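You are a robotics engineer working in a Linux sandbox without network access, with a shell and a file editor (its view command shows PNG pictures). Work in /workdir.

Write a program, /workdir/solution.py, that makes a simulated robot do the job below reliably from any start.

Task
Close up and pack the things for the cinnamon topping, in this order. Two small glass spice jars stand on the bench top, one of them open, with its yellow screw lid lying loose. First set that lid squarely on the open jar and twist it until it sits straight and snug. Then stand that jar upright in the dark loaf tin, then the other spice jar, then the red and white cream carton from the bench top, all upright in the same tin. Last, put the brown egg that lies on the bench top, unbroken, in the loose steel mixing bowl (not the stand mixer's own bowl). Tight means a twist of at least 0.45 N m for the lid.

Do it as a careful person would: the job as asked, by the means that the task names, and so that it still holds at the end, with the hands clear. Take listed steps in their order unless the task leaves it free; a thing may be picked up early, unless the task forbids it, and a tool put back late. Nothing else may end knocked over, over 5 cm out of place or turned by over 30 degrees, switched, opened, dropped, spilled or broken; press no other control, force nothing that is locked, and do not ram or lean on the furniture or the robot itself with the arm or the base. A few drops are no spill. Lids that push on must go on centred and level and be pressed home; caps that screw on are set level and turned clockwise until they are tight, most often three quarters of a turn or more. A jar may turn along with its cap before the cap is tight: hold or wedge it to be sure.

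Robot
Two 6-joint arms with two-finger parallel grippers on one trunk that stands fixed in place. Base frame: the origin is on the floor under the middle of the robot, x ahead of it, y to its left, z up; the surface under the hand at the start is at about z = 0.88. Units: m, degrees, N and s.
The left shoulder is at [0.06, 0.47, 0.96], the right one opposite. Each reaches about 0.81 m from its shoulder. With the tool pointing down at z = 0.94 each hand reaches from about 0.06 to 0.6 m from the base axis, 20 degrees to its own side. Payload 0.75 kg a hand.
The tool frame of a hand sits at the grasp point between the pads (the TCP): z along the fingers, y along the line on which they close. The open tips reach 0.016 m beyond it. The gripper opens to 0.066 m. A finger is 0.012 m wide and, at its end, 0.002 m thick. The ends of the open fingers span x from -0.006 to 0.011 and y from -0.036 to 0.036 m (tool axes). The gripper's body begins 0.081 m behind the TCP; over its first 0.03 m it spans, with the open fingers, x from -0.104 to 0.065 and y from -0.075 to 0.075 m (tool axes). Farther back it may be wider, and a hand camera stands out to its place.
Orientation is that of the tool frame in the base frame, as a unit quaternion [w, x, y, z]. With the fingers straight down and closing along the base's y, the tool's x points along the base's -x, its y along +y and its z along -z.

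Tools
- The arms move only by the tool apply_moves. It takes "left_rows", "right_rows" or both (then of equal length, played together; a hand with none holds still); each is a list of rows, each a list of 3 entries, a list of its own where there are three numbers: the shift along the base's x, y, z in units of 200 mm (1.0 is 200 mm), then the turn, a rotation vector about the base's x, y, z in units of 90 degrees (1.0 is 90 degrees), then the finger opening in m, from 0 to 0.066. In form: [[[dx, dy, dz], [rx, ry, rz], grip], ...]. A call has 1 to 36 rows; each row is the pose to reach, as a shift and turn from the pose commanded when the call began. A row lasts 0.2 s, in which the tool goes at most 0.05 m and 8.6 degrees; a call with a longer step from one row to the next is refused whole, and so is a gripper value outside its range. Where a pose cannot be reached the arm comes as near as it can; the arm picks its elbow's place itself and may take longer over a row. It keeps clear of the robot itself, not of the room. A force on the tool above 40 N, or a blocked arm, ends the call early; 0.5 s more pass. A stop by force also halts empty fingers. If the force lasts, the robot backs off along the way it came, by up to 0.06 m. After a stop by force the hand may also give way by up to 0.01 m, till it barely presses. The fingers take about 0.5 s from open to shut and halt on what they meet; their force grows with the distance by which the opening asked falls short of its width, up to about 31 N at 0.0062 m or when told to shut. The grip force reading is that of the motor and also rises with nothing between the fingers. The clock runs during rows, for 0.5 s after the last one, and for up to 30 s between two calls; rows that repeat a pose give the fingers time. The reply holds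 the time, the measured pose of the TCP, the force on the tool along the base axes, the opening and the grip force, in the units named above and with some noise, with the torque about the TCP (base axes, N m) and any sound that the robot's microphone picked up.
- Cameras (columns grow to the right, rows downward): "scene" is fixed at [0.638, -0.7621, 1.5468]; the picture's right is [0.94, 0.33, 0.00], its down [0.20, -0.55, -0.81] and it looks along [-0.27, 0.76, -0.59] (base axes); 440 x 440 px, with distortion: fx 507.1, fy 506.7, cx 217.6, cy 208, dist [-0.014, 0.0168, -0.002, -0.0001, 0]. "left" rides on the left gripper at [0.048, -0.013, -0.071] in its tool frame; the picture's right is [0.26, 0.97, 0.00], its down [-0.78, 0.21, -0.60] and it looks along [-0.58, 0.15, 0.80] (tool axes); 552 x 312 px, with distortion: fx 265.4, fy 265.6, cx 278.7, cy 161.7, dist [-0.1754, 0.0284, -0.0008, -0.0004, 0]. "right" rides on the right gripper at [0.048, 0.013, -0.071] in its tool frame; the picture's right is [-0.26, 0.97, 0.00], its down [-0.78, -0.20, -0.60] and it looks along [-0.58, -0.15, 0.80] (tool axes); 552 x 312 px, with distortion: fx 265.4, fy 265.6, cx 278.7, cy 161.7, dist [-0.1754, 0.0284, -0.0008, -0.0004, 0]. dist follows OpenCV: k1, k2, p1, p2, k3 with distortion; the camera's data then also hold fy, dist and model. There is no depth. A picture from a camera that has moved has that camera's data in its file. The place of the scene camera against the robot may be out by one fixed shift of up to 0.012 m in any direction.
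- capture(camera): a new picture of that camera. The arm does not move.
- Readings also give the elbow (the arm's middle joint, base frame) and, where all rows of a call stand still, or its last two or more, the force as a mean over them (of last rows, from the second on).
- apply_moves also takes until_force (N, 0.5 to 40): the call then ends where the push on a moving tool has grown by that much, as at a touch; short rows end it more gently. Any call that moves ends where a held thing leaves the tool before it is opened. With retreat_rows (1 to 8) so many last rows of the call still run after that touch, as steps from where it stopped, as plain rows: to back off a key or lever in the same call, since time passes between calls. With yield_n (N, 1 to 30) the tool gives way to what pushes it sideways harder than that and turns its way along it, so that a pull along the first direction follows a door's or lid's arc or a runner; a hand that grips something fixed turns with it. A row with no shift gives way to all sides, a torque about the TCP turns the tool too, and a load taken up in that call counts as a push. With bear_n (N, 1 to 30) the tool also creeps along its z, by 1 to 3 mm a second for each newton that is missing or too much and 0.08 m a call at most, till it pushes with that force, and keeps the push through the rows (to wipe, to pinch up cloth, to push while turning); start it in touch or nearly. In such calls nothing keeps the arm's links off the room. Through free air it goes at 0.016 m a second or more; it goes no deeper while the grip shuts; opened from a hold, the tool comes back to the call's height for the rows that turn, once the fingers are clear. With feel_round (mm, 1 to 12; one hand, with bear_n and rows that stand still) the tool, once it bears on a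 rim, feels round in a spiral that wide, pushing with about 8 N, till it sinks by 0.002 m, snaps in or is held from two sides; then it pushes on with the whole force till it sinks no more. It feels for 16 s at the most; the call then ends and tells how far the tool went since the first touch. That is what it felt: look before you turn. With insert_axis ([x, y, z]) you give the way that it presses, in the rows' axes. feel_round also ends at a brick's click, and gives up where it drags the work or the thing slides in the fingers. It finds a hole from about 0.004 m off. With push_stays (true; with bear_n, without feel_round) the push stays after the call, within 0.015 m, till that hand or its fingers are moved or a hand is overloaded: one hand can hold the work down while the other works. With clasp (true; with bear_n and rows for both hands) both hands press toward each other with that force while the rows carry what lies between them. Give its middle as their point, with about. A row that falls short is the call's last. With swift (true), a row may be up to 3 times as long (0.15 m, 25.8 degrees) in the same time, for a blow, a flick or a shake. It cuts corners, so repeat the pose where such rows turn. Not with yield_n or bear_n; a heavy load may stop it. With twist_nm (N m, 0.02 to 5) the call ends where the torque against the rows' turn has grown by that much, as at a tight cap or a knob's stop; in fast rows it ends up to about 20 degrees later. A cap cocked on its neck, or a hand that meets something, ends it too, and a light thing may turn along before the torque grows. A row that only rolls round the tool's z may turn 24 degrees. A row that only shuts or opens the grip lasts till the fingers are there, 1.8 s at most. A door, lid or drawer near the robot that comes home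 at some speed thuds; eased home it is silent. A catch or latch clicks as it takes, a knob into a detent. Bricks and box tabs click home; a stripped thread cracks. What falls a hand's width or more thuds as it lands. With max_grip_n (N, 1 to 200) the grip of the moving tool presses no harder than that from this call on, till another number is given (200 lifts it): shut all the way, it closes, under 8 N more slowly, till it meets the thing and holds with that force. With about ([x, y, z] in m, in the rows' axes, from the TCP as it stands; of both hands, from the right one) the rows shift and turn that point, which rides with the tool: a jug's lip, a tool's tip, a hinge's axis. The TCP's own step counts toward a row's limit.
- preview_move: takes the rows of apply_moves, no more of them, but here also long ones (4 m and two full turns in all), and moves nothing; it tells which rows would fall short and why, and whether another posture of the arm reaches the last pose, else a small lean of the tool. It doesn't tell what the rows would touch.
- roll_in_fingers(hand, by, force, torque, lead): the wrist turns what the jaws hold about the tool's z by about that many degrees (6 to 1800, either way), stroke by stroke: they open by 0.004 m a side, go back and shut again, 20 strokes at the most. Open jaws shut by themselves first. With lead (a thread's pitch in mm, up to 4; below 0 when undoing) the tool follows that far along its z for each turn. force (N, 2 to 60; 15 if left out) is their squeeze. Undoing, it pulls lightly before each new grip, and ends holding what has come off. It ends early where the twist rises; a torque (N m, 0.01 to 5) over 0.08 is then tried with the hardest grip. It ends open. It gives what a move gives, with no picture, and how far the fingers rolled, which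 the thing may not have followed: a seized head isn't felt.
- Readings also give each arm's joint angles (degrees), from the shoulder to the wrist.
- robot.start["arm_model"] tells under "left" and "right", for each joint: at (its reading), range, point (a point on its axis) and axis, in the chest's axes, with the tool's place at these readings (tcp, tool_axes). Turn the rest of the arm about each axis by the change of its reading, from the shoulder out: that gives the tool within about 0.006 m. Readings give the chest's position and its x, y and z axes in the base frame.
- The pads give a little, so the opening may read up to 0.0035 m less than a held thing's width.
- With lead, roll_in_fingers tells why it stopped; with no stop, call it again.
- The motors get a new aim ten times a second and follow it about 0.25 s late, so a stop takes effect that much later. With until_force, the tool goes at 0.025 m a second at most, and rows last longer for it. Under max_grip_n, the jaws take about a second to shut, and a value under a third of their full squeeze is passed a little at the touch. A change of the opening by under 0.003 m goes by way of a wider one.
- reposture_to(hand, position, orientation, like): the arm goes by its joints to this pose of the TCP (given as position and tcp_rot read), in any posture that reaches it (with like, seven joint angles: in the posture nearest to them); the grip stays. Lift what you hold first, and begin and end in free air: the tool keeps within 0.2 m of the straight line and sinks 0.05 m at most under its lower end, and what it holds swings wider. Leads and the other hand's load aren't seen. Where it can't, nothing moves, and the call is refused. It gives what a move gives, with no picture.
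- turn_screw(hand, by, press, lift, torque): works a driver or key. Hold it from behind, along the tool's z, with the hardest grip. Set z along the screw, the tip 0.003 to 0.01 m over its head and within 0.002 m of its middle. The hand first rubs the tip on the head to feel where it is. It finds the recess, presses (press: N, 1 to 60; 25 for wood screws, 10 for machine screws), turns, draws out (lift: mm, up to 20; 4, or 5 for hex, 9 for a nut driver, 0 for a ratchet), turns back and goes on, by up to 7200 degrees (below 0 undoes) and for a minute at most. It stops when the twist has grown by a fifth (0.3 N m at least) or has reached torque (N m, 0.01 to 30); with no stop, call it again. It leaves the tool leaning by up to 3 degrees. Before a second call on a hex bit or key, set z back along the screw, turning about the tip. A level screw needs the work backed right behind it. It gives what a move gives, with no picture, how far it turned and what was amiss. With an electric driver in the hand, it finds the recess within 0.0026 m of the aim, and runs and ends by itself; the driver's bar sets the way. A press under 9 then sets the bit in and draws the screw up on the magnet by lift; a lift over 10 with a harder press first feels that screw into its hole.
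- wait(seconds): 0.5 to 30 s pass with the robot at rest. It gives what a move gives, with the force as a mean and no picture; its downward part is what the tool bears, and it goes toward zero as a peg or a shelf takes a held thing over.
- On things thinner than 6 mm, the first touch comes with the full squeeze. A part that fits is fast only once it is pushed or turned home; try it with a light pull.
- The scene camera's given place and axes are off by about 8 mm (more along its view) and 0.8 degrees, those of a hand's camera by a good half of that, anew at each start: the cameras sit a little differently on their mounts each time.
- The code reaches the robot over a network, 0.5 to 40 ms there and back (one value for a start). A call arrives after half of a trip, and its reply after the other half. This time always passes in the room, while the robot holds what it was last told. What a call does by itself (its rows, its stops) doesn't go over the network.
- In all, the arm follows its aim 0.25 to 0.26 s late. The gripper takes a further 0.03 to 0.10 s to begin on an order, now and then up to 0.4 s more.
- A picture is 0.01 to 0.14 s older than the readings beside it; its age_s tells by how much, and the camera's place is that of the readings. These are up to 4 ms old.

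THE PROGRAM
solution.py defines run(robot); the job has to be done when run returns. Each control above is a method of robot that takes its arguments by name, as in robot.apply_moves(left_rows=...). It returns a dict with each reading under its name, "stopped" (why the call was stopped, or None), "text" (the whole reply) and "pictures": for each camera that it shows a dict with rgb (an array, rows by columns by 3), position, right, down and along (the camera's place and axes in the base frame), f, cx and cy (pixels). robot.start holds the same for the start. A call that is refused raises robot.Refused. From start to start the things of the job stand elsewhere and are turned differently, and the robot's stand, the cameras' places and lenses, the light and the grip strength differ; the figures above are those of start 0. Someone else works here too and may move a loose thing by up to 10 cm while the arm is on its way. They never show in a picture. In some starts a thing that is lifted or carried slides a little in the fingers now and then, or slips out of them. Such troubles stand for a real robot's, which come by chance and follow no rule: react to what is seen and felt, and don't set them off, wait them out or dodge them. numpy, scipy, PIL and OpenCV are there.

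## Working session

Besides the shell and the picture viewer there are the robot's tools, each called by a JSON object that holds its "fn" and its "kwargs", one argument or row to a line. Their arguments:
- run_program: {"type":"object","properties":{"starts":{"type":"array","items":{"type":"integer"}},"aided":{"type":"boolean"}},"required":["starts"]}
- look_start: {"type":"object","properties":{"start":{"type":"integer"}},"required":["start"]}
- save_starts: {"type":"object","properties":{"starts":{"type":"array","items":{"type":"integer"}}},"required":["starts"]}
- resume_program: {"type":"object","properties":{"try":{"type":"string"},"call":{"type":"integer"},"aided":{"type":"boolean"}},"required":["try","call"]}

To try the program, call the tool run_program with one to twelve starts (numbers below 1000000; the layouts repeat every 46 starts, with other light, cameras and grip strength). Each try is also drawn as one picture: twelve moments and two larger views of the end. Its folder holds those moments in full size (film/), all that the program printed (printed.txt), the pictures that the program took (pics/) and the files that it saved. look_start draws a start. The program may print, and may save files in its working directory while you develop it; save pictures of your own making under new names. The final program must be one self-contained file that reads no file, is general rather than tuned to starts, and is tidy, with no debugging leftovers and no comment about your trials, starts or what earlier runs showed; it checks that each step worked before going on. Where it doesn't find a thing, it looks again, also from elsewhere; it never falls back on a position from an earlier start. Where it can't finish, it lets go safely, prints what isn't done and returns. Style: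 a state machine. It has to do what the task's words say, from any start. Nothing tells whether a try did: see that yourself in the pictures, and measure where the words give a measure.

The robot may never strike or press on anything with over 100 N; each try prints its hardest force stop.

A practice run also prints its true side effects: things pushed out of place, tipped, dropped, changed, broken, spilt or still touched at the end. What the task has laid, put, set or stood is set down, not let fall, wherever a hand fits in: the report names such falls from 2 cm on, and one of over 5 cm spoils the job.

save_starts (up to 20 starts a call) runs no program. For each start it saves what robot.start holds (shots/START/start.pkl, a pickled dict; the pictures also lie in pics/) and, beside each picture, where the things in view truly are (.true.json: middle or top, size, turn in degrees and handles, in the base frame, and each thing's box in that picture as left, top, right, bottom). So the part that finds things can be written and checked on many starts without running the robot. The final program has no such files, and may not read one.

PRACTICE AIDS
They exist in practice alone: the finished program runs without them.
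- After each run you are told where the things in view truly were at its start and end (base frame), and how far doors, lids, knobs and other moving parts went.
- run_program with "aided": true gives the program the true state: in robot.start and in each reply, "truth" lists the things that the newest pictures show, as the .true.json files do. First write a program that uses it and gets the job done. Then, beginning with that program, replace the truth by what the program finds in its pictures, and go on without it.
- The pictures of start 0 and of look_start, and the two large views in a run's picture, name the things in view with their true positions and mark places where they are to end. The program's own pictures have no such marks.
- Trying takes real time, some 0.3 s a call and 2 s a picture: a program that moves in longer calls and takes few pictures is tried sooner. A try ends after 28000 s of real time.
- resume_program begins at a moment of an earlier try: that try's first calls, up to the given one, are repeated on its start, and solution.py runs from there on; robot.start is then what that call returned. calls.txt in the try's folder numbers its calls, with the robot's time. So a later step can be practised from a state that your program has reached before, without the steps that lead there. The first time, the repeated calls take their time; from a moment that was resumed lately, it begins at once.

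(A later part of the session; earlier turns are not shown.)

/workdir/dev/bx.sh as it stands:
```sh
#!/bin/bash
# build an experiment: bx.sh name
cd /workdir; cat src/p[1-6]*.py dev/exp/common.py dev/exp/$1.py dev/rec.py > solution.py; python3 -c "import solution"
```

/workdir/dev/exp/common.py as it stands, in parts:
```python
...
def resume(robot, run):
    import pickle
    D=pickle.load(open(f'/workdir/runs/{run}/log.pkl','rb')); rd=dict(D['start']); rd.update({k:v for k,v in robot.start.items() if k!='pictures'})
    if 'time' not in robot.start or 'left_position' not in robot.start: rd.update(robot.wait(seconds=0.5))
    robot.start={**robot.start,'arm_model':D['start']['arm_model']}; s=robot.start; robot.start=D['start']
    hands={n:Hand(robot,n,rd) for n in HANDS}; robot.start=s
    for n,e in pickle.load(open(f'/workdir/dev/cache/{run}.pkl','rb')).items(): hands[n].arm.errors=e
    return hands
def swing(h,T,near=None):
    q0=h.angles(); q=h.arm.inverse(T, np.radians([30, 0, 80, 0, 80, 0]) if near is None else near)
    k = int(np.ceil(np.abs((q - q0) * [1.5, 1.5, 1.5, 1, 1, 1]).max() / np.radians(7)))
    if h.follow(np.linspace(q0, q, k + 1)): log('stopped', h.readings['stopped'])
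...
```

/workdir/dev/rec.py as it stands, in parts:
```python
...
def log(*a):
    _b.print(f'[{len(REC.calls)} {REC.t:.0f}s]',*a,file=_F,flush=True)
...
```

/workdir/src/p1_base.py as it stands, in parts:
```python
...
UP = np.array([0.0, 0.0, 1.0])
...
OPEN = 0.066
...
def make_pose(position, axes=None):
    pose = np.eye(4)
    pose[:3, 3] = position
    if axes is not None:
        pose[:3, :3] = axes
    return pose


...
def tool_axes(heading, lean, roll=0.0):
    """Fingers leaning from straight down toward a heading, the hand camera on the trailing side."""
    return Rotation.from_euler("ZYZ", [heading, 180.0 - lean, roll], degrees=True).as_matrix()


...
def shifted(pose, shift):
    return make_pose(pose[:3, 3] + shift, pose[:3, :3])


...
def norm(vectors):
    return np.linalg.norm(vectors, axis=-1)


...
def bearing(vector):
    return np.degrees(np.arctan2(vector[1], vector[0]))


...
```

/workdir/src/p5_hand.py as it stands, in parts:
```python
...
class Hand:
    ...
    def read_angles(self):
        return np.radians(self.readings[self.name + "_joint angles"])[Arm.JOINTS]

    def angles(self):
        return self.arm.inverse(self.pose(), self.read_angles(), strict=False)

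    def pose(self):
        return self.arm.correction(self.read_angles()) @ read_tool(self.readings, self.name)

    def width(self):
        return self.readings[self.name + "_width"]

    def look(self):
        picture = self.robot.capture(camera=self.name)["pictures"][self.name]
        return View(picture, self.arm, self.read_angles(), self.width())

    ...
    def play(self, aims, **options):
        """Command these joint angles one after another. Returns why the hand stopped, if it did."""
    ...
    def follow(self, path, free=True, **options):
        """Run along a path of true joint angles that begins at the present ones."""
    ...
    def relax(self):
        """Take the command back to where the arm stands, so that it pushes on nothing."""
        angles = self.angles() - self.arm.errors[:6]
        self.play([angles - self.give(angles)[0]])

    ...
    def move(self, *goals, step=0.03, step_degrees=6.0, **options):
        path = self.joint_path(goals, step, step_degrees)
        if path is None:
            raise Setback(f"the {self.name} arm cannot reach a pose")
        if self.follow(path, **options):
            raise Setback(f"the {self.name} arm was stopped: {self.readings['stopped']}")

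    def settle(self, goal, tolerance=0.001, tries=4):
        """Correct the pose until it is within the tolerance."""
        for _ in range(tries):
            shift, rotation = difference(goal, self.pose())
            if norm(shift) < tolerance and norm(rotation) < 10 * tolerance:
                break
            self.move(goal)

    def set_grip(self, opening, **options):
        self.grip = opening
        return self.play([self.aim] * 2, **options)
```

{"fn": "resume_program", "kwargs": {
  "try": "007_start0",
  "call": 45,
  "aided": true
}}

```text
start 0: the program ran to its end; ended at 190 s after 46 calls; force stops 0; side effects: cinnamon is still touched; picture: runs/013_start0/film.png
truly, at the start (base frame, m): spice jar middle [0.4, -0.166, 0.93], turned 113.0 degrees; tin top [0.416, 0.02, 0.884], turned 93.0 degrees; spice jar middle [0.299, 0.19, 0.93], turned 9.0 degrees; single cream carton middle [0.435, 0.357, 0.946], turned -38.0 degrees; egg middle [0.285, -0.323, 0.899], turned 34.0 degrees; bowl top [0.661, -0.28, 0.884], turned -158.0 degrees; lid middle [0.435, 0.357, 1.011], turned -38.0 degrees; lid middle [0.31, -0.12, 0.889], turned -90.0 degrees; loaf tin middle [0.416, 0.02, 0.915], turned 93.0 degrees; lid middle [0.299, 0.19, 0.974], turned 9.0 degrees; stand mixer beater middle [0.7, 0.49, 1.011], turned to 0.0 degrees (shut 0.0, open 180.0); mixer bowl middle [0.7, 0.472, 0.996], turned -90.0 degrees; microwave power dial middle [0.646, 0.741, 1.074], turned to 180.0 degrees (shut 0.0, open 180.0)
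truly, at the end (base frame, m): spice jar middle [0.294, 0.003, 0.931], turned 116.0 degrees; tin top [0.416, 0.02, 0.884], turned 93.0 degrees; spice jar middle [0.299, 0.19, 0.93], turned 9.0 degrees; single cream carton middle [0.435, 0.357, 0.946], turned -38.0 degrees; egg middle [0.285, -0.323, 0.899], turned 34.0 degrees; bowl top [0.661, -0.28, 0.884], turned -158.0 degrees; lid middle [0.294, 0.002, 0.977], turned 144.0 degrees; loaf tin middle [0.416, 0.02, 0.915], turned 93.0 degrees; lid middle [0.299, 0.19, 0.974], turned 9.0 degrees; raw bun middle [0.616, 0.08, 0.902]; lid middle [0.435, 0.357, 1.011], turned -38.0 degrees; small baking tray middle [0.645, 0.17, 0.893], turned -92.0 degrees; raw bun middle [0.62, 0.265, 0.905]; raw bun middle [0.681, 0.17, 0.905]
truly, parts that move: stand mixer beater turns from 0 (shut) to 180 (open) degrees: 0 at the start, 0 to 0 on the way, 0 at the end; microwave power dial turns from 0 (shut) to 180 (open) degrees: 180 at the start, 180 to 180 on the way, 180 at the end; second steel cabinet drawer slides from 0 (shut) to 475 (open) mm: 0 at the start, 0 to 0 on the way, 0 at the end
```

```bash
cd /workdir; cat runs/013_start0/out.txt | grep -v "0.299, 0.19\|0.435, 0.357"
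```

```text
[2 81s] above jar right [ 0.3933 -0.1634  1.0159] err [-1.9  4.1 -4.6] [-0.5  0.5 -0.3] F [7.6, 5.6, 7.5] T [-0.33, 0.23, 0.04] w 0.066 0.1 None
[3 82s]    settle right [ 0.3955 -0.1684  1.0212] err [ 0.3 -0.9  0.7] [ 0.2 -0.   0.3] F [11.6, 12.1, 1.3] T [0.05, -0.26, -0.05] w 0.066 0.1 None
[4 84s] at jar right [ 0.3951 -0.1674  0.9431] err [-0.1  0.1  2.6] [ 0.2 -0.5 -0. ] F [-2.9, -3.9, 1.7] T [0.16, -0.15, 0.02] w 0.066 0.2 None
[5 85s]    settle right [ 0.3948 -0.1682  0.9401] err [-0.4 -0.7 -0.4] [-0.   0.3 -0. ] F [-14.1, -11.9, -3.7] T [0.22, -0.36, -0.01] w 0.066 0.1 None
[6 86s]  right [ 0.395  -0.1682  0.9403]  F [-7.5, -6.3, -0.6] T [-0.25, 0.24, 0.0] w 0.0412 31.1 None
[7 88s]  right [ 0.3962 -0.1678  0.9696]  F [-0.2, -0.8, -11.9] T [0.32, -0.27, -0.02] w 0.0412 31.1 None
[9 92s] over spot right [ 0.2904 -0.0003  0.9507] err [0.2 1.2 0.2] [-0.1  0.1 -0.1] F [1.6, 4.4, 6.0] T [-0.41, 0.08, -0.02] w 0.0409 30.6 None
[10 93s]    settle right [ 0.2911 -0.0017  0.9481] err [ 0.9 -0.2 -2.4] [-0.4  0.1 -0. ] F [7.6, 18.3, -1.7] T [0.2, -0.09, -0.02] w 0.0409 31.1 None
[11 94s]    settle right [ 0.2904 -0.0028  0.9486] err [ 0.2 -1.3 -1.9] [-0.1 -0.  -0.1] F [12.0, 23.7, 1.2] T [-0.26, 0.12, 0.0] w 0.0409 31.4 None
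[12 95s]  right [ 0.291  -0.0008  0.9453]  F [9.7, 17.8, 17.2] T [-0.56, 0.04, -0.09] w 0.0409 31.1 None
[15 98s]    truth spice jar [0.294, 0.001, 0.93] 115.0 0
[17 101s] above lid right [ 0.3096 -0.1231  0.9321] err [ 4.4 -1.6  1.6] [ 0.4 -0.5  0.1] F [1.7, 3.0, 7.0] T [-0.38, 0.22, 0.07] w 0.066 0.0 None
[18 102s]    settle right [ 0.3044 -0.1195  0.9314] err [-0.8  2.   0.9] [ 0.5 -0.3 -0.1] F [-1.3, -2.5, 2.1] T [0.06, -0.11, 0.06] w 0.066 0.1 None
[19 104s] at lid right [ 0.3048 -0.1231  0.9005] err [-0.4 -1.6 -2. ] [-0.3  0.6  0. ] F [3.0, 3.9, 6.3] T [-0.38, 0.18, 0.03] w 0.066 0.2 None
[20 105s]    settle right [ 0.3045 -0.1205  0.9007] err [-0.7  1.  -1.8] [-0.2 -0.1 -0. ] F [5.2, 6.3, -4.2] T [-0.2, 0.21, -0.01] w 0.066 0.0 None
[21 106s]    settle right [ 0.3041 -0.1218  0.9013] err [-1.1 -0.3 -1.2] [-0.3  0.2  0. ] F [7.1, 9.9, -6.3] T [0.27, -0.3, 0.0] w 0.066 0.1 None
[22 107s]  right [ 0.3041 -0.1219  0.9017]  F [8.9, 13.5, 0.0] T [0.05, -0.07, 0.0] w 0.0381 31.3 None
[23 109s]  right [ 0.3044 -0.1215  1.033 ]  F [-0.3, -1.5, -10.1] T [0.29, -0.26, 0.01] w 0.0381 31.7 None
[24 109s]    truth lid [0.31, -0.119, 1.021] -90.0 0
[26 117s] hold left [0.2889 0.0002 0.921 ] err [-1.3  1.7  0.5] [-0.3 -0.3 -0.3] F [-3.2, 12.1, 6.4] T [-0.27, -0.21, 0.25] w 0.066 0.0 None
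[27 118s]    settle left [ 0.2911 -0.0026  0.9209] err [ 0.9 -1.1  0.4] [-0.2  0.2  0.2] F [-2.4, 12.8, 5.4] T [-0.18, -0.34, 0.07] w 0.066 0.0 None
[28 119s]    settle left [ 0.2906 -0.003   0.9223] err [ 0.4 -1.5  1.8] [-0.4 -0.2  0. ] F [2.3, -6.2, 1.3] T [0.25, 0.35, -0.04] w 0.066 0.1 None
[29 120s]    settle left [ 0.2889 -0.0002  0.9177] err [-1.3  1.3 -2.8] [ 0.4  0.2 -0.4] F [0.4, -11.2, -10.5] T [-0.18, -0.21, 0.27] w 0.066 0.1 None
[31 122s]  left [0.2894 0.0001 0.9176] err [-0.8  1.6 -2.9] [ 0.8  0.2 -0.2] F [1.1, 0.2, 0.1] T [-0.12, -0.05, -0.07] w 0.0397 30.9 None
[32 124s] over jar right [ 0.2892 -0.0007  1.0215] err [-1.   0.8  1. ] [ 0.5 -0.6  0. ] F [-13.7, -28.5, -11.6] T [0.38, -0.09, 0.07] w 0.0381 31.0 None
[33 125s]    settle right [ 0.2903 -0.0015  1.0208] err [ 0.1 -0.   0.3] [-0.2  0.3 -0.1] F [-14.3, -27.8, -12.2] T [0.37, -0.27, -0.08] w 0.0381 31.5 None
[35 125s]    truth spice jar [0.295, 0.003, 0.93] 116.0 0
[35 125s]    truth lid [0.295, 0.001, 1.009] -90.0 0
[36 126s] over jar right [ 0.2898 -0.0002  1.0052] err [ 0.6  0.3 -3.3] [-0.3  0.  -0. ] F [15.3, 31.6, 7.9] T [-0.34, 0.26, 0.07] w 0.0381 31.6 None
[37 127s]    settle right [ 0.2882 -0.0008  1.008 ] err [-1.  -0.3 -0.5] [-0.4  0.5  0.1] F [-0.6, -2.9, -10.1] T [0.35, -0.26, 0.02] w 0.0381 30.6 None
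[38 128s]    settle right [ 0.2891 -0.0004  1.0103] err [-0.1  0.1  1.8] [ 0.3 -0.2 -0.1] F [9.9, 21.1, 4.2] T [-0.16, 0.14, 0.02] w 0.0381 30.6 None
[40 128s]    truth lid [0.294, 0.002, 0.998] -90.0 1
[41 147s]  right [0.2909 0.0013 0.9885]  F [9.7, 25.4, 24.7] T [-0.43, -0.16, -0.09] w 0.0381 31.0 None
[41 147s] right joints allow a turn about the tool's z of: [150.0, -190.0] | the right tool went since the first touch: [0.0009, 0.0006, -0.0008]
[43 147s]    truth spice jar [0.296, 0.004, 0.93] 116.0 0
[43 147s]    truth lid [0.296, 0.004, 0.978] -89.0 0
[44 190s]  right [ 0.2848 -0.0045  1.04  ]  F [-8.2, -17.7, -11.4] T [0.38, -0.17, 0.01] w 0.066 0.1 the force on the tool changed by as much as was asked; the commanded pose is now the measured one
[44 190s]  left [0.2886 0.0002 0.9182]  F [-0.2, 2.5, 1.2] T [0.1, 0.06, -0.2] w 0.0397 30.5 the force on the tool changed by as much as was asked; the commanded pose is now the measured one
[44 190s] stopped: the force on the tool changed by as much as was asked; the commanded pose is now the measured one | fingers rolled: 131.0 | strokes: 3
[46 190s]    truth spice jar [0.294, 0.003, 0.931] 116.0 1
[46 190s]    truth lid [0.294, 0.002, 0.977] 144.0 1
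[46 190s] [ 64.3477  33.596   44.3413  -0.3355  99.8215 171.9633]
```

```bash
cd /workdir/dev; sed -n 84,90p ../runs/013_start0/calls.txt; cat > exp/lid2.py <<'EOF'
def near(name,p):
    c=[t for t in REC.truth if t['name']==name and 'centre' in t]
    return min(c,key=lambda t:norm(np.array(t['centre'][:2])-p[:2]))
def run(robot):
    H=resume(robot,'007_start0'); L,R=H['left'],H['right']; L.grip=R.grip=0
    spot=np.array([.294,0.001,0]); e5=np.eye(6)[5]
    def rep(tag):
        R.look(); l=near('lid',spot); j=near('spice jar',spot); r=R.readings
        log(tag,'q5',np.degrees(R.read_angles()[5]).round(1),'lag',np.degrees(R.aim-R.read_angles())[5].round(1),'p',R.pose()[:3,3],'F',r['right_wrist_force'],'Tz',r['right_wrist_torque'][2],'LTz',r['left_wrist_torque'][2],'w',R.width(),'lid',l['centre'],l['yaw'],l['tilt'],'jar',j['centre'],j['yaw'],j['tilt'],(r['stopped'] or '')[:60])
    rep('start'); R.relax(); rep('relaxed')
    for stroke in range(3):
        while R.read_angles()[5]<np.radians(135):
            s=R.play([R.aim+e5*np.radians(30)],twist_nm=0.6); rep('turn')
            if s: break
        if s: break
        R.set_grip(0.056); R.play([R.aim-e5*np.radians(k*8) for k in range(1,36)]); R.set_grip(0); rep('regrip')
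    L.look()
    for k in range(5):
        s=R.play([R.aim+e5*np.radians(3)]*3); rep('more')
    L.look()
EOF
./bx.sh lid2
```

```text
84 128.2 s capture
85 128.2 s capture
86 147.2 s apply_moves
87 147.2 s capture
88 147.2 s capture
89 190.3 s roll_in_fingers
90 190.3 s capture
```

{"fn": "resume_program", "kwargs": {
  "try": "013_start0",
  "call": 86,
  "aided": true
}}

```text
start 0: the program ran to its end; ended at 182 s after 38 calls; force stops 1, the hardest at 40 N; side effects: cinnamon is still touched; cinnamon/cap is still touched; picture: runs/014_start0/film.png
truly, at the start (base frame, m): spice jar middle [0.4, -0.166, 0.93], turned 113.0 degrees; tin top [0.416, 0.02, 0.884], turned 93.0 degrees; spice jar middle [0.299, 0.19, 0.93], turned 9.0 degrees; single cream carton middle [0.435, 0.357, 0.946], turned -38.0 degrees; egg middle [0.285, -0.323, 0.899], turned 34.0 degrees; bowl top [0.661, -0.28, 0.884], turned -158.0 degrees; lid middle [0.435, 0.357, 1.011], turned -38.0 degrees; lid middle [0.31, -0.12, 0.889], turned -90.0 degrees; loaf tin middle [0.416, 0.02, 0.915], turned 93.0 degrees; lid middle [0.299, 0.19, 0.974], turned 9.0 degrees; stand mixer beater middle [0.7, 0.49, 1.011], turned to 0.0 degrees (shut 0.0, open 180.0); mixer bowl middle [0.7, 0.472, 0.996], turned -90.0 degrees; microwave power dial middle [0.646, 0.741, 1.074], turned to 180.0 degrees (shut 0.0, open 180.0)
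truly, at the end (base frame, m): spice jar middle [0.293, 0.02, 0.937], turned 72.0 degrees; tin top [0.416, 0.02, 0.884], turned 93.0 degrees; spice jar middle [0.299, 0.19, 0.93], turned 9.0 degrees; single cream carton middle [0.435, 0.357, 0.946], turned -38.0 degrees; egg middle [0.285, -0.323, 0.899], turned 34.0 degrees; bowl top [0.661, -0.28, 0.884], turned -158.0 degrees; lid middle [0.292, 0.02, 0.981], turned -9.0 degrees; loaf tin middle [0.416, 0.02, 0.915], turned 93.0 degrees; lid middle [0.299, 0.19, 0.974], turned 9.0 degrees; top steel cabinet drawer middle [0.514, -0.055, 0.745], slid to 0.0 (shut 0.0, open 0.475); raw bun middle [0.616, 0.08, 0.902]; small baking tray middle [0.645, 0.17, 0.893], turned -92.0 degrees; second steel cabinet drawer middle [0.514, -0.055, 0.609], slid to 0.0 (shut 0.0, open 0.475); lid middle [0.435, 0.357, 1.011], turned -38.0 degrees; raw bun middle [0.62, 0.265, 0.905]; raw bun middle [0.681, 0.17, 0.905]
truly, parts that move: stand mixer beater turns from 0 (shut) to 180 (open) degrees: 0 at the start, 0 to 0 on the way, 0 at the end; microwave power dial turns from 0 (shut) to 180 (open) degrees: 180 at the start, 180 to 180 on the way, 180 at the end; second steel cabinet drawer slides from 0 (shut) to 475 (open) mm: 0 at the start, 0 to 0 on the way, 0 at the end; top steel cabinet drawer slides from 0 (shut) to 475 (open) mm: 0 at the start, 0 to 0 on the way, 0 at the end
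```

```bash
cd /workdir; cat runs/014_start0/out.txt
```

```text
[1 0s] start q5 17.5 lag 0.0 p [0.293  0.004  0.9902] F [8.1, 13.1, 28.2] Tz -0.09 LTz 0.33 w 0.0378 lid [0.298, 0.007, 0.978] -86.0 1 jar [0.298, 0.006, 0.93] 116.0 1 
[3 148s] relaxed q5 17.5 lag -0.0 p [0.293  0.004  0.9902] F [2.0, 3.1, 23.4] Tz -0.09 LTz 0.29 w 0.0378 lid [0.298, 0.007, 0.978] -86.0 1 jar [0.298, 0.006, 0.93] 116.0 0 
[5 149s] turn q5 45.4 lag 2.1 p [0.2936 0.0035 0.989 ] F [8.4, 12.1, 28.7] Tz 0.05 LTz 0.09 w 0.0381 lid [0.299, 0.006, 0.977] -114.0 1 jar [0.299, 0.006, 0.93] 116.0 1 
[7 151s] turn q5 74.8 lag 2.7 p [0.2927 0.0032 0.9874] F [9.0, 12.8, 28.1] Tz 0.07 LTz 0.16 w 0.0387 lid [0.299, 0.005, 0.977] -144.0 1 jar [0.298, 0.006, 0.93] 116.0 1 
[9 152s] turn q5 104.7 lag 2.8 p [0.2919 0.0041 0.9866] F [7.1, 11.0, 27.1] Tz 0.08 LTz -0.23 w 0.0387 lid [0.298, 0.005, 0.977] -175.0 1 jar [0.298, 0.006, 0.93] 116.0 1 
[11 153s] turn q5 134.6 lag 2.9 p [0.2934 0.0052 0.9861] F [9.5, 12.1, 24.9] Tz 0.08 LTz -0.14 w 0.0387 lid [0.298, 0.006, 0.976] 154.0 0 jar [0.298, 0.006, 0.93] 116.0 0 
[13 155s] turn q5 166.1 lag 1.4 p [0.2937 0.0052 0.9846] F [8.5, 12.3, 23.3] Tz 0.06 LTz -0.06 w 0.0381 lid [0.298, 0.006, 0.976] 123.0 0 jar [0.298, 0.006, 0.93] 116.0 0 
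[18 170s] regrip q5 -110.0 lag -2.5 p [0.2901 0.0024 0.9473] F [10.6, 20.5, 2.1] Tz -0.01 LTz 0.16 w 0.0425 lid [0.296, 0.004, 0.976] 123.0 0 jar [0.296, 0.004, 0.93] 116.0 0 
[20 171s] turn q5 -82.0 lag -0.5 p [0.2852 0.0002 0.9528] F [-11.6, -24.2, -13.3] Tz 0.49 LTz -0.55 w 0.0425 lid [0.299, -0.005, 0.98] 103.0 14 jar [0.29, 0.002, 0.935] 95.0 14 
[22 173s] turn q5 -54.4 lag 1.9 p [ 0.2883 -0.002   0.9555] F [-11.0, -30.6, -12.8] Tz 0.96 LTz -1.02 w 0.0443 lid [0.304, -0.012, 0.978] 95.0 23 jar [0.291, 0.0, 0.936] 88.0 23 
[24 175s] turn q5 -23.3 lag 0.8 p [ 0.2847 -0.0003  0.9586] F [-14.1, -31.2, -11.6] Tz 0.54 LTz -0.62 w 0.0397 lid [0.29, 0.011, 0.983] 24.0 2 jar [0.288, 0.012, 0.938] 78.0 2 
[26 176s] turn q5 1.0 lag 0.0 p [0.2802 0.0004 0.9584] F [0.6, 1.3, 2.2] Tz -0.13 LTz 0.18 w 0.0285 lid [0.292, 0.021, 0.982] 4.0 1 jar [0.292, 0.02, 0.937] 72.0 1 stopped in row 4 (right hand): the force on the tool passed 
[29 178s] more q5 3.0 lag 1.0 p [0.2799 0.0005 0.9584] F [3.3, 7.3, 4.9] Tz 0.17 LTz -0.08 w 0.0282 lid [0.292, 0.021, 0.981] 2.0 1 jar [0.292, 0.02, 0.937] 72.0 1 
[31 179s] more q5 5.6 lag 1.4 p [0.2785 0.0004 0.9587] F [-6.1, -12.0, -3.9] Tz 0.2 LTz -0.13 w 0.0279 lid [0.292, 0.021, 0.982] 0.0 1 jar [0.292, 0.02, 0.937] 72.0 1 
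[33 180s] more q5 8.4 lag 1.6 p [0.2778 0.0007 0.9582] F [-2.7, -4.0, 0.9] Tz 0.36 LTz -0.24 w 0.0279 lid [0.292, 0.021, 0.982] -3.0 1 jar [0.292, 0.02, 0.937] 72.0 1 
[35 181s] more q5 11.8 lag 1.2 p [0.2771 0.0008 0.9586] F [2.2, 6.4, 2.4] Tz 0.27 LTz 0.05 w 0.0279 lid [0.292, 0.02, 0.981] -6.0 1 jar [0.293, 0.02, 0.937] 72.0 1 
[37 182s] more q5 15.3 lag 0.7 p [0.276  0.0013 0.9584] F [1.6, 8.5, 4.1] Tz 0.17 LTz 0.2 w 0.0279 lid [0.292, 0.02, 0.981] -9.0 1 jar [0.293, 0.02, 0.937] 72.0 1 
```

```bash
cd /workdir/dev; cat > exp/lid2.py <<'EOF'
def near(name,p):
    c=[t for t in REC.truth if t['name']==name and 'centre' in t]
    return min(c,key=lambda t:norm(np.array(t['centre'][:2])-p[:2]))
def run(robot):
    H=resume(robot,'007_start0'); L,R=H['left'],H['right']; L.grip=R.grip=0; off=np.array([-.0048,-.0015,.0005])
    spot=np.array([.295,0.003,0])+off; e5=np.eye(6)[5]
    def rep(tag):
        R.look(); l=near('lid',spot); j=near('spice jar',spot); r=R.readings
        log(tag,'q5',np.degrees(R.read_angles()[5]).round(1),'lag',np.degrees(R.aim-R.read_angles())[5].round(1),'p',R.pose()[:3,3],'F',r['right_wrist_force'],'Tz',r['right_wrist_torque'][2],'LTz',r['left_wrist_torque'][2],'w',R.width(),'lid',l['centre'],l['yaw'],l['tilt'],'jar',j['centre'],j['yaw'],j['tilt'],(r['stopped'] or '')[:60])
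    rep('start'); R.move(shifted(R.pose(),.01*UP)); q=R.angles(); q2=q.copy(); q2[5]=np.radians(-160); R.follow(np.linspace(q,q2,24)); rep('unwound')
    A=tool_axes(bearing(-R.pose()[:3,0]),0)
    R.settle(make_pose(spot+1.012*UP,A),.0015,3); rep('over'); L.look()
    R.move(make_pose(spot+.983*UP,A),step=.004,free=False); rep('down'); L.look()
    for stroke in range(3):
        while R.read_angles()[5]<np.radians(135):
            s=R.play([R.aim+e5*np.radians(3*k) for k in range(1,11)],twist_nm=0.4); rep('turn')
            if s or R.readings['right_wrist_torque'][2]>.4: s=1; break
        if s: break
        R.relax(); R.set_grip(0.056); rep('open'); R.play([R.aim-e5*np.radians(k*8) for k in range(1,25)]); R.set_grip(0); rep('regrip')
    L.look()
    for k in range(12):
        s=R.play([R.aim+e5*np.radians(2)]*3); rep('more')
    L.look()
EOF
./bx.sh lid2
```

```text
(no output)
```

{"fn": "resume_program", "kwargs": {
  "try": "013_start0",
  "call": 83,
  "aided": true
}}

```text
start 0: the program ran to its end; ended at 234 s after 90 calls; force stops 1, the hardest at 40 N; side effects: cinnamon is still touched; picture: runs/015_start0/film.png
truly, at the start (base frame, m): spice jar middle [0.4, -0.166, 0.93], turned 113.0 degrees; tin top [0.416, 0.02, 0.884], turned 93.0 degrees; spice jar middle [0.299, 0.19, 0.93], turned 9.0 degrees; single cream carton middle [0.435, 0.357, 0.946], turned -38.0 degrees; egg middle [0.285, -0.323, 0.899], turned 34.0 degrees; bowl top [0.661, -0.28, 0.884], turned -158.0 degrees; lid middle [0.435, 0.357, 1.011], turned -38.0 degrees; lid middle [0.31, -0.12, 0.889], turned -90.0 degrees; loaf tin middle [0.416, 0.02, 0.915], turned 93.0 degrees; lid middle [0.299, 0.19, 0.974], turned 9.0 degrees; stand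 mixer beater middle [0.7, 0.49, 1.011], turned to 0.0 degrees (shut 0.0, open 180.0); mixer bowl middle [0.7, 0.472, 0.996], turned -90.0 degrees; microwave power dial middle [0.646, 0.741, 1.074], turned to 180.0 degrees (shut 0.0, open 180.0)
truly, at the end (base frame, m): spice jar middle [0.3, 0.001, 0.932], turned 106.0 degrees; tin top [0.416, 0.02, 0.884], turned 93.0 degrees; spice jar middle [0.299, 0.19, 0.93], turned 9.0 degrees; single cream carton middle [0.435, 0.357, 0.946], turned -38.0 degrees; egg middle [0.285, -0.323, 0.899], turned 34.0 degrees; bowl top [0.661, -0.28, 0.884], turned -158.0 degrees; lid middle [0.291, 0.037, 0.889], turned -62.0 degrees; loaf tin middle [0.416, 0.02, 0.915], turned 93.0 degrees; lid middle [0.299, 0.19, 0.974], turned 9.0 degrees; raw bun middle [0.616, 0.08, 0.902]; lid middle [0.435, 0.357, 1.011], turned -38.0 degrees; small baking tray middle [0.645, 0.17, 0.893], turned -92.0 degrees; raw bun middle [0.62, 0.265, 0.905]; raw bun middle [0.681, 0.17, 0.905]
truly, parts that move: stand mixer beater turns from 0 (shut) to 180 (open) degrees: 0 at the start, 0 to 0 on the way, 0 at the end; microwave power dial turns from 0 (shut) to 180 (open) degrees: 180 at the start, 180 to 180 on the way, 180 at the end; second steel cabinet drawer slides from 0 (shut) to 475 (open) mm: 0 at the start, 0 to 0 on the way, 0 at the end
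```

```bash
cd /workdir; cat runs/015_start0/out.txt | cut -c1-230
```

```text
[1 0s] start q5 16.9 lag 0.0 p [0.2932 0.004  1.0536] F [16.4, 31.9, 11.6] Tz 0.02 LTz -0.07 w 0.0 lid [0.291, 0.037, 0.889] -62.0 0 jar [0.302, -0.002, 0.93] 109.0 2 
[4 135s] unwound q5 -157.2 lag -0.2 p [0.293  0.0031 1.0731] F [6.5, 13.1, 10.2] Tz -0.04 LTz -0.05 w 0.0 lid [0.291, 0.037, 0.889] -62.0 0 jar [0.302, -0.002, 0.93] 109.0 2 
[7 138s] over q5 -156.4 lag 0.2 p [0.2902 0.001  1.0124] F [-13.2, -28.7, -11.3] Tz 0.07 LTz -0.02 w 0.0 lid [0.291, 0.037, 0.889] -62.0 0 jar [0.301, -0.002, 0.93] 109.0 2 
[10 140s] down q5 -157.0 lag 0.0 p [0.2903 0.0008 0.9868] F [13.8, 27.5, 10.0] Tz -0.01 LTz -0.03 w 0.0 lid [0.291, 0.037, 0.889] -62.0 0 jar [0.301, -0.002, 0.93] 109.0 2 
[13 143s] turn q5 -127.6 lag 0.6 p [ 0.2903 -0.0001  0.9866] F [2.3, 5.2, -0.7] Tz 0.04 LTz -0.05 w 0.0 lid [0.291, 0.037, 0.889] -62.0 0 jar [0.301, -0.002, 0.93] 109.0 2 
[15 145s] turn q5 -97.2 lag 0.2 p [0.2903 0.0015 0.9863] F [9.9, 17.4, 3.5] Tz 0.06 LTz 0.05 w 0.0 lid [0.291, 0.037, 0.889] -62.0 0 jar [0.301, -0.002, 0.93] 109.0 2 
[17 148s] turn q5 -67.5 lag 0.5 p [0.2901 0.0006 0.9864] F [11.2, 22.2, 6.7] Tz 0.02 LTz 0.01 w 0.0 lid [0.291, 0.037, 0.889] -62.0 0 jar [0.301, -0.002, 0.93] 109.0 2 
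[19 150s] turn q5 -37.5 lag 0.5 p [ 0.2903 -0.0003  0.9861] F [12.8, 22.5, 5.9] Tz 0.05 LTz 0.03 w 0.0 lid [0.291, 0.037, 0.889] -62.0 0 jar [0.301, -0.002, 0.93] 109.0 2 
[21 153s] turn q5 -7.7 lag 0.7 p [ 0.2914 -0.0003  0.9881] F [4.5, 4.9, 1.0] Tz 0.04 LTz 0.06 w 0.0 lid [0.291, 0.037, 0.889] -62.0 0 jar [0.301, -0.002, 0.931] 108.0 2 
[23 156s] turn q5 22.6 lag 0.4 p [ 0.2921 -0.0007  0.9884] F [3.8, 3.7, 0.7] Tz 0.04 LTz 0.04 w 0.0 lid [0.291, 0.037, 0.889] -62.0 0 jar [0.3, -0.002, 0.931] 108.0 2 
[25 158s] turn q5 52.7 lag 0.3 p [ 0.2915 -0.0003  0.99  ] F [7.0, 11.7, 3.6] Tz 0.04 LTz 0.06 w 0.0 lid [0.291, 0.037, 0.889] -62.0 0 jar [0.3, -0.002, 0.931] 108.0 3 
[27 161s] turn q5 82.6 lag 0.4 p [ 0.2914 -0.0011  0.991 ] F [0.9, -0.5, -0.8] Tz 0.01 LTz -0.02 w 0.0 lid [0.291, 0.037, 0.889] -62.0 0 jar [0.3, -0.002, 0.931] 108.0 3 
[29 163s] turn q5 112.7 lag 0.3 p [ 0.2912 -0.0003  0.9915] F [1.0, 0.3, 0.3] Tz 0.03 LTz -0.02 w 0.0 lid [0.291, 0.037, 0.889] -62.0 0 jar [0.3, -0.002, 0.931] 108.0 3 
[31 166s] turn q5 142.8 lag 0.2 p [ 0.2896 -0.0002  0.9923] F [-5.4, -12.7, -4.7] Tz 0.0 LTz 0.06 w 0.0 lid [0.291, 0.037, 0.889] -62.0 0 jar [0.301, -0.002, 0.931] 108.0 3 
[34 172s] open q5 142.1 lag 0.6 p [ 0.2919 -0.0019  0.9933] F [-0.9, -5.1, -1.6] Tz 0.13 LTz -0.17 w 0.0186 lid [0.291, 0.037, 0.889] -62.0 0 jar [0.299, -0.002, 0.931] 106.0 6 
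[38 182s] regrip q5 -49.8 lag 0.5 p [ 0.2903 -0.0006  0.9951] F [4.1, 7.3, 4.0] Tz 0.0 LTz -0.11 w 0.0 lid [0.291, 0.037, 0.889] -62.0 0 jar [0.298, -0.003, 0.931] 108.0 3 
[40 185s] turn q5 -20.0 lag 0.7 p [ 0.2901 -0.0011  0.9915] F [-3.3, -4.5, -5.1] Tz 0.01 LTz -0.13 w 0.0 lid [0.291, 0.037, 0.889] -62.0 0 jar [0.299, -0.003, 0.931] 108.0 3 
[42 188s] turn q5 10.0 lag 0.7 p [ 0.2904 -0.0014  0.9952] F [-9.3, -20.3, -9.3] Tz 0.04 LTz -0.07 w 0.0 lid [0.291, 0.037, 0.889] -62.0 0 jar [0.299, -0.003, 0.931] 108.0 3 
[44 190s] turn q5 40.5 lag 0.2 p [ 0.2912 -0.0003  0.9953] F [-1.0, -4.1, -1.7] Tz 0.01 LTz -0.07 w 0.0 lid [0.291, 0.037, 0.889] -62.0 0 jar [0.299, -0.003, 0.931] 108.0 3 
[46 193s] turn q5 70.4 lag 0.3 p [ 0.2905 -0.0009  0.9935] F [3.2, 6.2, 2.5] Tz -0.01 LTz -0.06 w 0.0 lid [0.291, 0.037, 0.889] -62.0 0 jar [0.299, -0.002, 0.931] 108.0 3 
[48 195s] turn q5 100.4 lag 0.3 p [ 0.2898 -0.0014  0.9954] F [-8.9, -20.6, -8.6] Tz 0.01 LTz -0.06 w 0.0 lid [0.291, 0.037, 0.889] -62.0 0 jar [0.299, -0.002, 0.931] 108.0 3 
[50 198s] turn q5 130.3 lag 0.4 p [ 0.2892 -0.0018  0.9994] F [-1.3, -3.1, 1.6] Tz 0.04 LTz -0.05 w 0.0 lid [0.291, 0.037, 0.889] -62.0 0 jar [0.299, -0.002, 0.931] 108.0 3 
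[52 200s] turn q5 160.3 lag 0.4 p [ 0.2892 -0.0012  0.9984] F [2.7, 5.2, 3.9] Tz 0.0 LTz -0.05 w 0.0 lid [0.291, 0.037, 0.889] -62.0 0 jar [0.299, -0.002, 0.931] 108.0 3 
[55 202s] open q5 160.1 lag 0.1 p [ 0.2897 -0.0014  0.9982] F [-2.1, -6.3, -5.0] Tz 0.02 LTz -0.02 w 0.0561 lid [0.291, 0.037, 0.889] -62.0 0 jar [0.299, -0.002, 0.931] 108.0 3 
[58 212s] regrip q5 -31.8 lag 0.0 p [ 0.2902 -0.0017  0.9955] F [5.8, 10.8, 1.5] Tz -0.11 LTz 0.11 w 0.0325 lid [0.291, 0.037, 0.889] -62.0 0 jar [0.298, -0.003, 0.931] 107.0 4 
[60 215s] turn q5 -3.0 lag 1.2 p [ 0.2953 -0.0027  0.9973] F [4.3, 1.0, -0.1] Tz 0.28 LTz -0.3 w 0.0047 lid [0.291, 0.037, 0.889] -62.0 0 jar [0.293, -0.005, 0.932] 106.0 10 
[62 217s] turn q5 26.7 lag 1.5 p [ 0.2961 -0.0043  0.9981] F [6.2, 5.1, 2.9] Tz 0.27 LTz -0.18 w 0.0047 lid [0.291, 0.037, 0.889] -62.0 0 jar [0.295, -0.002, 0.932] 106.0 11 
[64 220s] turn q5 54.9 lag 0.0 p [ 0.2894 -0.0021  1.0009] F [-6.3, -15.1, -7.4] Tz -0.01 LTz -0.05 w 0.0 lid [0.291, 0.037, 0.889] -62.0 0 jar [0.299, 0.001, 0.932] 106.0 12 stopped in row 10 (right hand): the held thing left the
[67 221s] more q5 56.7 lag 0.2 p [ 0.2902 -0.0027  1.0007] F [6.4, 13.9, 7.1] Tz 0.05 LTz -0.07 w 0.0 lid [0.291, 0.037, 0.889] -62.0 0 jar [0.299, 0.001, 0.932] 106.0 12 
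[69 222s] more q5 58.7 lag 0.2 p [ 0.2901 -0.0031  1.0008] F [-7.8, -15.5, -7.6] Tz 0.03 LTz -0.05 w 0.0 lid [0.291, 0.037, 0.889] -62.0 0 jar [0.299, 0.001, 0.932] 106.0 12 
[71 223s] more q5 60.5 lag 0.4 p [ 0.2901 -0.0033  1.0009] F [-7.6, -14.3, -8.0] Tz 0.09 LTz -0.01 w 0.0 lid [0.291, 0.037, 0.889] -62.0 0 jar [0.299, 0.001, 0.932] 106.0 12 
[73 224s] more q5 62.7 lag 0.2 p [ 0.2901 -0.0033  1.0012] F [-9.0, -19.8, -8.9] Tz 0.04 LTz -0.06 w 0.0 lid [0.291, 0.037, 0.889] -62.0 0 jar [0.299, 0.001, 0.932] 106.0 12 
[75 226s] more q5 64.7 lag 0.2 p [ 0.2904 -0.0031  1.0032] F [-11.3, -22.7, -9.2] Tz 0.09 LTz -0.04 w 0.0 lid [0.291, 0.037, 0.889] -62.0 0 jar [0.299, 0.001, 0.932] 106.0 12 
[77 227s] more q5 66.6 lag 0.3 p [ 0.2906 -0.0029  1.0032] F [3.5, 7.7, 5.5] Tz 0.06 LTz -0.04 w 0.0 lid [0.291, 0.037, 0.889] -62.0 0 jar [0.3, 0.001, 0.932] 106.0 12 
[79 228s] more q5 68.5 lag 0.4 p [ 0.2905 -0.003   1.003 ] F [-0.2, -0.9, 0.8] Tz 0.04 LTz -0.03 w 0.0 lid [0.291, 0.037, 0.889] -62.0 0 jar [0.3, 0.001, 0.932] 106.0 12 
[81 229s] more q5 70.5 lag 0.4 p [ 0.2906 -0.003   1.003 ] F [-0.6, -1.7, 0.0] Tz 0.06 LTz -0.03 w 0.0 lid [0.291, 0.037, 0.889] -62.0 0 jar [0.3, 0.001, 0.932] 106.0 12 
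[83 230s] more q5 72.7 lag 0.2 p [ 0.2908 -0.0033  1.0033] F [-5.8, -12.4, -4.5] Tz 0.03 LTz -0.04 w 0.0 lid [0.291, 0.037, 0.889] -62.0 0 jar [0.3, 0.001, 0.932] 106.0 12 
[85 231s] more q5 74.6 lag 0.3 p [ 0.291  -0.0032  1.0034] F [-6.1, -13.4, -4.2] Tz 0.05 LTz -0.04 w 0.0 lid [0.291, 0.037, 0.889] -62.0 0 jar [0.3, 0.001, 0.932] 106.0 12 
[87 232s] more q5 76.5 lag 0.4 p [ 0.2911 -0.0031  1.0035] F [-5.5, -13.4, -4.9] Tz 0.06 LTz -0.03 w 0.0 lid [0.291, 0.037, 0.889] -62.0 0 jar [0.3, 0.001, 0.932] 106.0 12 
[89 234s] more q5 78.7 lag 0.2 p [ 0.2915 -0.0032  1.003 ] F [4.0, 8.0, 4.4] Tz 0.05 LTz -0.02 w 0.0 lid [0.291, 0.037, 0.889] -62.0 0 jar [0.3, 0.001, 0.932] 106.0 12 
```

```bash
cd /workdir/dev; cat >> exp/common.py <<'EOF'
def near(name,p):
    c=[t for t in REC.truth if t['name']==name and 'centre' in t]
    return min(c,key=lambda t:norm(np.array(t['centre'][:2])-p[:2]))
EOF
cat > exp/lid1.py <<'EOF'
def run(robot):
    H=resume(robot,'007_start0'); L,R=H['left'],H['right']; off=np.array([-.0048,-.0015,.0005]); e5=np.eye(6)[5]
    jar=np.array([.4,-.166,0])+off; lid=np.array([.31,-.12,0])+off; spot=np.array([.295,-.01,0])+off
    def rep(tag):
        R.look(); l=near('lid',spot); j=near('spice jar',spot); r=R.readings
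        log(tag,'q5',np.degrees(R.read_angles()[5]).round(1),'p',R.pose()[:3,3],'F',r['right_wrist_force'][2],'Tz',r['right_wrist_torque'][2],r['left_wrist_torque'][2],'w',R.width(),'lid',l['centre'],l['yaw'],l['tilt'],'jar',j['centre'],j['yaw'],j['tilt'],(r['stopped'] or '')[:60])
    A=tool_axes(40,0)
    swing(R,make_pose(jar+1.1*UP,A)); R.settle(make_pose(jar+1.02*UP,A),.002,2); R.settle(make_pose(jar+.94*UP,A),.002,2); R.set_grip(0)
    R.move(make_pose(jar+.973*UP,A),make_pose(jar+[-.09,0,.973],A),make_pose(spot+.973*UP,A),make_pose(spot+.95*UP,A)); rep('carried'); assert R.width()>.04
    R.move(make_pose(spot+.938*UP,A),free=False); R.relax(); R.set_grip(OPEN); R.move(make_pose(spot+1.03*UP,A)); rep('put'); spot=np.r_[near('spice jar',spot)['centre'][:2],0]+off
    B=tool_axes(-30,90); hold=make_pose(spot+.92*UP,B); back=shifted(hold,-.06*B[:,2]); A=tool_axes(140,0)
    R.move(make_pose(lid+1.03*UP,A)); R.settle(make_pose(lid+.93*UP,A),.002,2); R.settle(make_pose(lid+.902*UP,A),.0015,3); R.set_grip(0); rep('lid gripped')
    P1=make_pose([.25,.2,1.15],tool_axes(-10,50)); L.move(P1,shifted(back,.15*UP),back); L.settle(hold,.0015,3); L.set_grip(0); L.relax()
    R.move(make_pose(lid+1.02*UP,A)); A=tool_axes(205,0); R.move(make_pose(spot+1.02*UP,A)); rep('lifted'); assert R.width()>.03
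    spot=np.r_[near('spice jar',spot)['centre'][:2],0]+off
    R.settle(make_pose(spot+1.012*UP,A),.0015,3); rep('over'); L.look()
    R.move(make_pose(spot+.983*UP,A),step=.004,free=False); rep('down'); L.look(); assert R.width()>.03
    for stroke in range(3):
        while R.read_angles()[5]<np.radians(125):
            s=R.play([R.aim+e5*np.radians(3*k) for k in range(1,16)],twist_nm=0.4); rep('turn')
            if s or R.readings['right_wrist_torque'][2]>.4: s=1; break
        if s: break
        R.relax(); R.set_grip(0.056); rep('open'); R.play([R.aim-e5*np.radians(k*8) for k in range(1,25)]); R.set_grip(0); rep('regrip')
    L.look()
    for k in range(10):
        s=R.play([R.aim+e5*np.radians(2.5)]*3); rep('more')
    L.look()
EOF
./bx.sh lid1
```

```text
(no output)
```

{"fn": "resume_program", "kwargs": {
  "try": "007_start0",
  "call": 45,
  "aided": true
}}

```text
start 0: the program ran to its end; ended at 207 s after 98 calls; force stops 0; side effects: cinnamon is still touched; cinnamon/cap is still touched; picture: runs/016_start0/film.png
truly, at the start (base frame, m): spice jar middle [0.4, -0.166, 0.93], turned 113.0 degrees; tin top [0.416, 0.02, 0.884], turned 93.0 degrees; spice jar middle [0.299, 0.19, 0.93], turned 9.0 degrees; single cream carton middle [0.435, 0.357, 0.946], turned -38.0 degrees; egg middle [0.285, -0.323, 0.899], turned 34.0 degrees; bowl top [0.661, -0.28, 0.884], turned -158.0 degrees; lid middle [0.435, 0.357, 1.011], turned -38.0 degrees; lid middle [0.31, -0.12, 0.889], turned -90.0 degrees; loaf tin middle [0.416, 0.02, 0.915], turned 93.0 degrees; lid middle [0.299, 0.19, 0.974], turned 9.0 degrees; stand mixer beater middle [0.7, 0.49, 1.011], turned to 0.0 degrees (shut 0.0, open 180.0); mixer bowl middle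 [0.7, 0.472, 0.996], turned -90.0 degrees; microwave power dial middle [0.646, 0.741, 1.074], turned to 180.0 degrees (shut 0.0, open 180.0)
truly, at the end (base frame, m): spice jar middle [0.287, -0.005, 0.931], turned 100.0 degrees; tin top [0.421, 0.022, 0.884], turned 96.0 degrees; spice jar middle [0.299, 0.19, 0.93], turned 9.0 degrees; single cream carton middle [0.435, 0.357, 0.946], turned -38.0 degrees; egg middle [0.285, -0.323, 0.899], turned 34.0 degrees; bowl top [0.661, -0.28, 0.884], turned -158.0 degrees; lid middle [0.287, -0.005, 0.975], turned 148.0 degrees; loaf tin middle [0.421, 0.022, 0.915], turned 96.0 degrees; lid middle [0.299, 0.19, 0.974], turned 9.0 degrees; raw bun middle [0.616, 0.08, 0.902]; second steel cabinet drawer middle [0.514, -0.055, 0.609], slid to 0.0 (shut 0.0, open 0.475); lid middle [0.435, 0.357, 1.011], turned -38.0 degrees; small baking tray middle [0.645, 0.17, 0.893], turned -92.0 degrees; raw bun middle [0.62, 0.265, 0.905]; raw bun middle [0.681, 0.17, 0.905]
truly, parts that move: stand mixer beater turns from 0 (shut) to 180 (open) degrees: 0 at the start, 0 to 0 on the way, 0 at the end; microwave power dial turns from 0 (shut) to 180 (open) degrees: 180 at the start, 180 to 180 on the way, 180 at the end; second steel cabinet drawer slides from 0 (shut) to 475 (open) mm: 0 at the start, 0 to 0 on the way, 0 at the end
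```

```bash
cd /workdir; cat runs/016_start0/out.txt | cut -c1-230
```

```text
[8 90s] carried q5 26.1 p [ 0.29   -0.0128  0.9483] F 4.4 Tz 0.05 -0.04 w 0.0409 lid [0.31, -0.12, 0.889] -90.0 0 jar [0.294, -0.012, 0.934] 115.0 3 
[13 94s] put q5 26.2 p [ 0.291  -0.0109  1.03  ] F -13.6 Tz -0.02 -0.02 w 0.066 lid [0.31, -0.12, 0.889] -90.0 0 jar [0.293, -0.009, 0.93] 115.0 0 
[21 107s] lid gripped q5 -82.1 p [ 0.3051 -0.1216  0.8996] F -0.2 Tz 0.03 0.01 w 0.0372 lid [0.309, -0.12, 0.89] -91.0 1 jar [0.293, -0.009, 0.93] 115.0 0 
[30 123s] lifted q5 -138.6 p [ 0.288  -0.0116  1.0238] F -11.9 Tz -0.01 -0.05 w 0.0372 lid [0.292, -0.01, 1.013] -26.0 1 jar [0.293, -0.007, 0.93] 116.0 0 
[34 127s] over q5 -138.6 p [ 0.2883 -0.0092  1.0147] F -10.1 Tz -0.07 -0.08 w 0.0372 lid [0.292, -0.008, 1.004] -26.0 1 jar [0.293, -0.007, 0.93] 116.0 0 
[37 129s] down q5 -138.2 p [ 0.2883 -0.0084  0.9911] F 6.9 Tz 0.06 0.04 w 0.0372 lid [0.292, -0.007, 0.98] -26.0 2 jar [0.293, -0.007, 0.93] 116.0 0 
[40 133s] turn q5 -93.5 p [ 0.2879 -0.0088  0.9907] F 2.8 Tz 0.01 0.0 w 0.0372 lid [0.292, -0.008, 0.98] -71.0 2 jar [0.293, -0.008, 0.93] 116.0 0 
[42 136s] turn q5 -48.3 p [ 0.2877 -0.0088  0.9904] F 4.2 Tz 0.04 0.05 w 0.0372 lid [0.292, -0.007, 0.98] -116.0 1 jar [0.292, -0.008, 0.93] 116.0 0 
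[44 140s] turn q5 -3.3 p [ 0.2874 -0.0087  0.9908] F -0.2 Tz 0.01 0.0 w 0.0372 lid [0.292, -0.007, 0.98] -161.0 1 jar [0.292, -0.008, 0.93] 116.0 0 
[46 143s] turn q5 41.4 p [ 0.2867 -0.0091  0.9914] F -2.0 Tz -0.02 -0.02 w 0.0372 lid [0.291, -0.008, 0.981] 154.0 0 jar [0.292, -0.008, 0.93] 116.0 0 
[48 147s] turn q5 86.6 p [ 0.2867 -0.0093  0.9921] F -5.9 Tz 0.03 0.11 w 0.0372 lid [0.291, -0.008, 0.981] 109.0 1 jar [0.292, -0.008, 0.93] 116.0 0 
[50 150s] turn q5 131.7 p [ 0.287  -0.0086  0.9929] F 7.6 Tz 0.04 0.05 w 0.0372 lid [0.291, -0.008, 0.982] 64.0 2 jar [0.292, -0.008, 0.93] 116.0 0 
[53 152s] open q5 131.8 p [ 0.2864 -0.0086  0.9931] F -0.3 Tz 0.04 0.07 w 0.0561 lid [0.292, -0.008, 0.978] 64.0 0 jar [0.292, -0.008, 0.93] 116.0 0 
[57 163s] regrip q5 -60.1 p [ 0.2864 -0.0086  0.9952] F 13.0 Tz 0.02 -0.13 w 0.0381 lid [0.292, -0.009, 0.978] 64.0 0 jar [0.292, -0.009, 0.93] 116.0 0 
[59 166s] turn q5 -15.8 p [ 0.287  -0.0089  0.9948] F -0.2 Tz 0.1 0.08 w 0.0381 lid [0.291, -0.009, 0.977] 19.0 1 jar [0.291, -0.009, 0.93] 116.0 0 
[61 170s] turn q5 29.5 p [ 0.2876 -0.0102  0.9944] F 0.5 Tz 0.06 -0.04 w 0.0381 lid [0.29, -0.01, 0.977] -26.0 1 jar [0.29, -0.01, 0.93] 116.0 1 
[63 173s] turn q5 74.4 p [ 0.2887 -0.0113  0.9941] F -0.2 Tz 0.09 -0.24 w 0.0381 lid [0.291, -0.01, 0.976] -71.0 1 jar [0.291, -0.009, 0.93] 116.0 1 
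[65 177s] turn q5 119.3 p [ 0.2886 -0.0116  0.9937] F -0.5 Tz 0.04 -0.25 w 0.0381 lid [0.292, -0.009, 0.976] -116.0 2 jar [0.292, -0.008, 0.931] 116.0 1 
[67 180s] turn q5 164.1 p [ 0.2878 -0.0104  0.9937] F 0.6 Tz 0.07 -0.01 w 0.0381 lid [0.292, -0.007, 0.976] -161.0 1 jar [0.293, -0.007, 0.931] 116.0 1 
[70 182s] open q5 163.9 p [ 0.2879 -0.0099  0.9937] F 4.4 Tz -0.03 0.01 w 0.0561 lid [0.293, -0.007, 0.976] -161.0 1 jar [0.293, -0.007, 0.931] 116.0 1 
[74 192s] regrip q5 -27.7 p [ 0.2876 -0.0108  0.9948] F -0.4 Tz -0.02 0.13 w 0.0378 lid [0.292, -0.008, 0.975] -161.0 1 jar [0.292, -0.008, 0.93] 116.0 1 
[76 196s] turn q5 1.4 p [ 0.2871 -0.0106  0.9947] F 2.9 Tz -0.08 0.09 w 0.0378 lid [0.292, -0.008, 0.975] 170.0 1 jar [0.292, -0.008, 0.93] 116.0 1 stopped in row 11 (right hand): the torque grew by the amoun
[79 197s] more q5 1.7 p [ 0.287  -0.0107  0.9946] F 1.0 Tz 0.46 -0.25 w 0.0378 lid [0.292, -0.008, 0.975] 170.0 1 jar [0.292, -0.008, 0.93] 116.0 1 
[81 198s] more q5 3.6 p [ 0.2869 -0.0106  0.9946] F 0.1 Tz 0.67 -0.42 w 0.0378 lid [0.292, -0.008, 0.975] 168.0 1 jar [0.292, -0.008, 0.93] 116.0 1 
[83 199s] more q5 5.9 p [ 0.2863 -0.0107  0.9945] F 0.7 Tz 0.7 -0.43 w 0.0378 lid [0.292, -0.008, 0.975] 166.0 1 jar [0.292, -0.008, 0.931] 116.0 1 
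[85 200s] more q5 8.8 p [ 0.2858 -0.0109  0.9952] F -4.4 Tz 0.63 -0.6 w 0.0378 lid [0.291, -0.008, 0.976] 163.0 1 jar [0.292, -0.008, 0.931] 115.0 1 
[87 202s] more q5 11.0 p [ 0.2853 -0.0106  0.9953] F 0.3 Tz 0.62 -0.64 w 0.0378 lid [0.291, -0.008, 0.976] 161.0 1 jar [0.291, -0.008, 0.931] 113.0 1 
[89 203s] more q5 14.0 p [ 0.2844 -0.0104  0.9955] F -2.4 Tz 0.51 -0.52 w 0.0378 lid [0.29, -0.007, 0.976] 158.0 0 jar [0.29, -0.008, 0.931] 110.0 0 
[91 204s] more q5 16.3 p [ 0.2837 -0.0097  0.9953] F 2.9 Tz 0.59 -0.53 w 0.0378 lid [0.289, -0.007, 0.976] 155.0 0 jar [0.289, -0.007, 0.931] 108.0 0 
[93 205s] more q5 19.4 p [ 0.2833 -0.0086  0.9951] F 8.4 Tz 0.45 -0.41 w 0.0378 lid [0.289, -0.006, 0.975] 153.0 0 jar [0.289, -0.006, 0.931] 105.0 0 
[95 206s] more q5 21.9 p [ 0.2827 -0.0082  0.995 ] F -0.3 Tz 0.46 -0.41 w 0.0378 lid [0.288, -0.006, 0.975] 150.0 0 jar [0.288, -0.006, 0.931] 102.0 0 
[97 207s] more q5 24.2 p [ 0.2818 -0.0079  0.9951] F -0.3 Tz 0.6 -0.48 w 0.0378 lid [0.287, -0.005, 0.975] 148.0 0 jar [0.287, -0.005, 0.931] 100.0 0 
```

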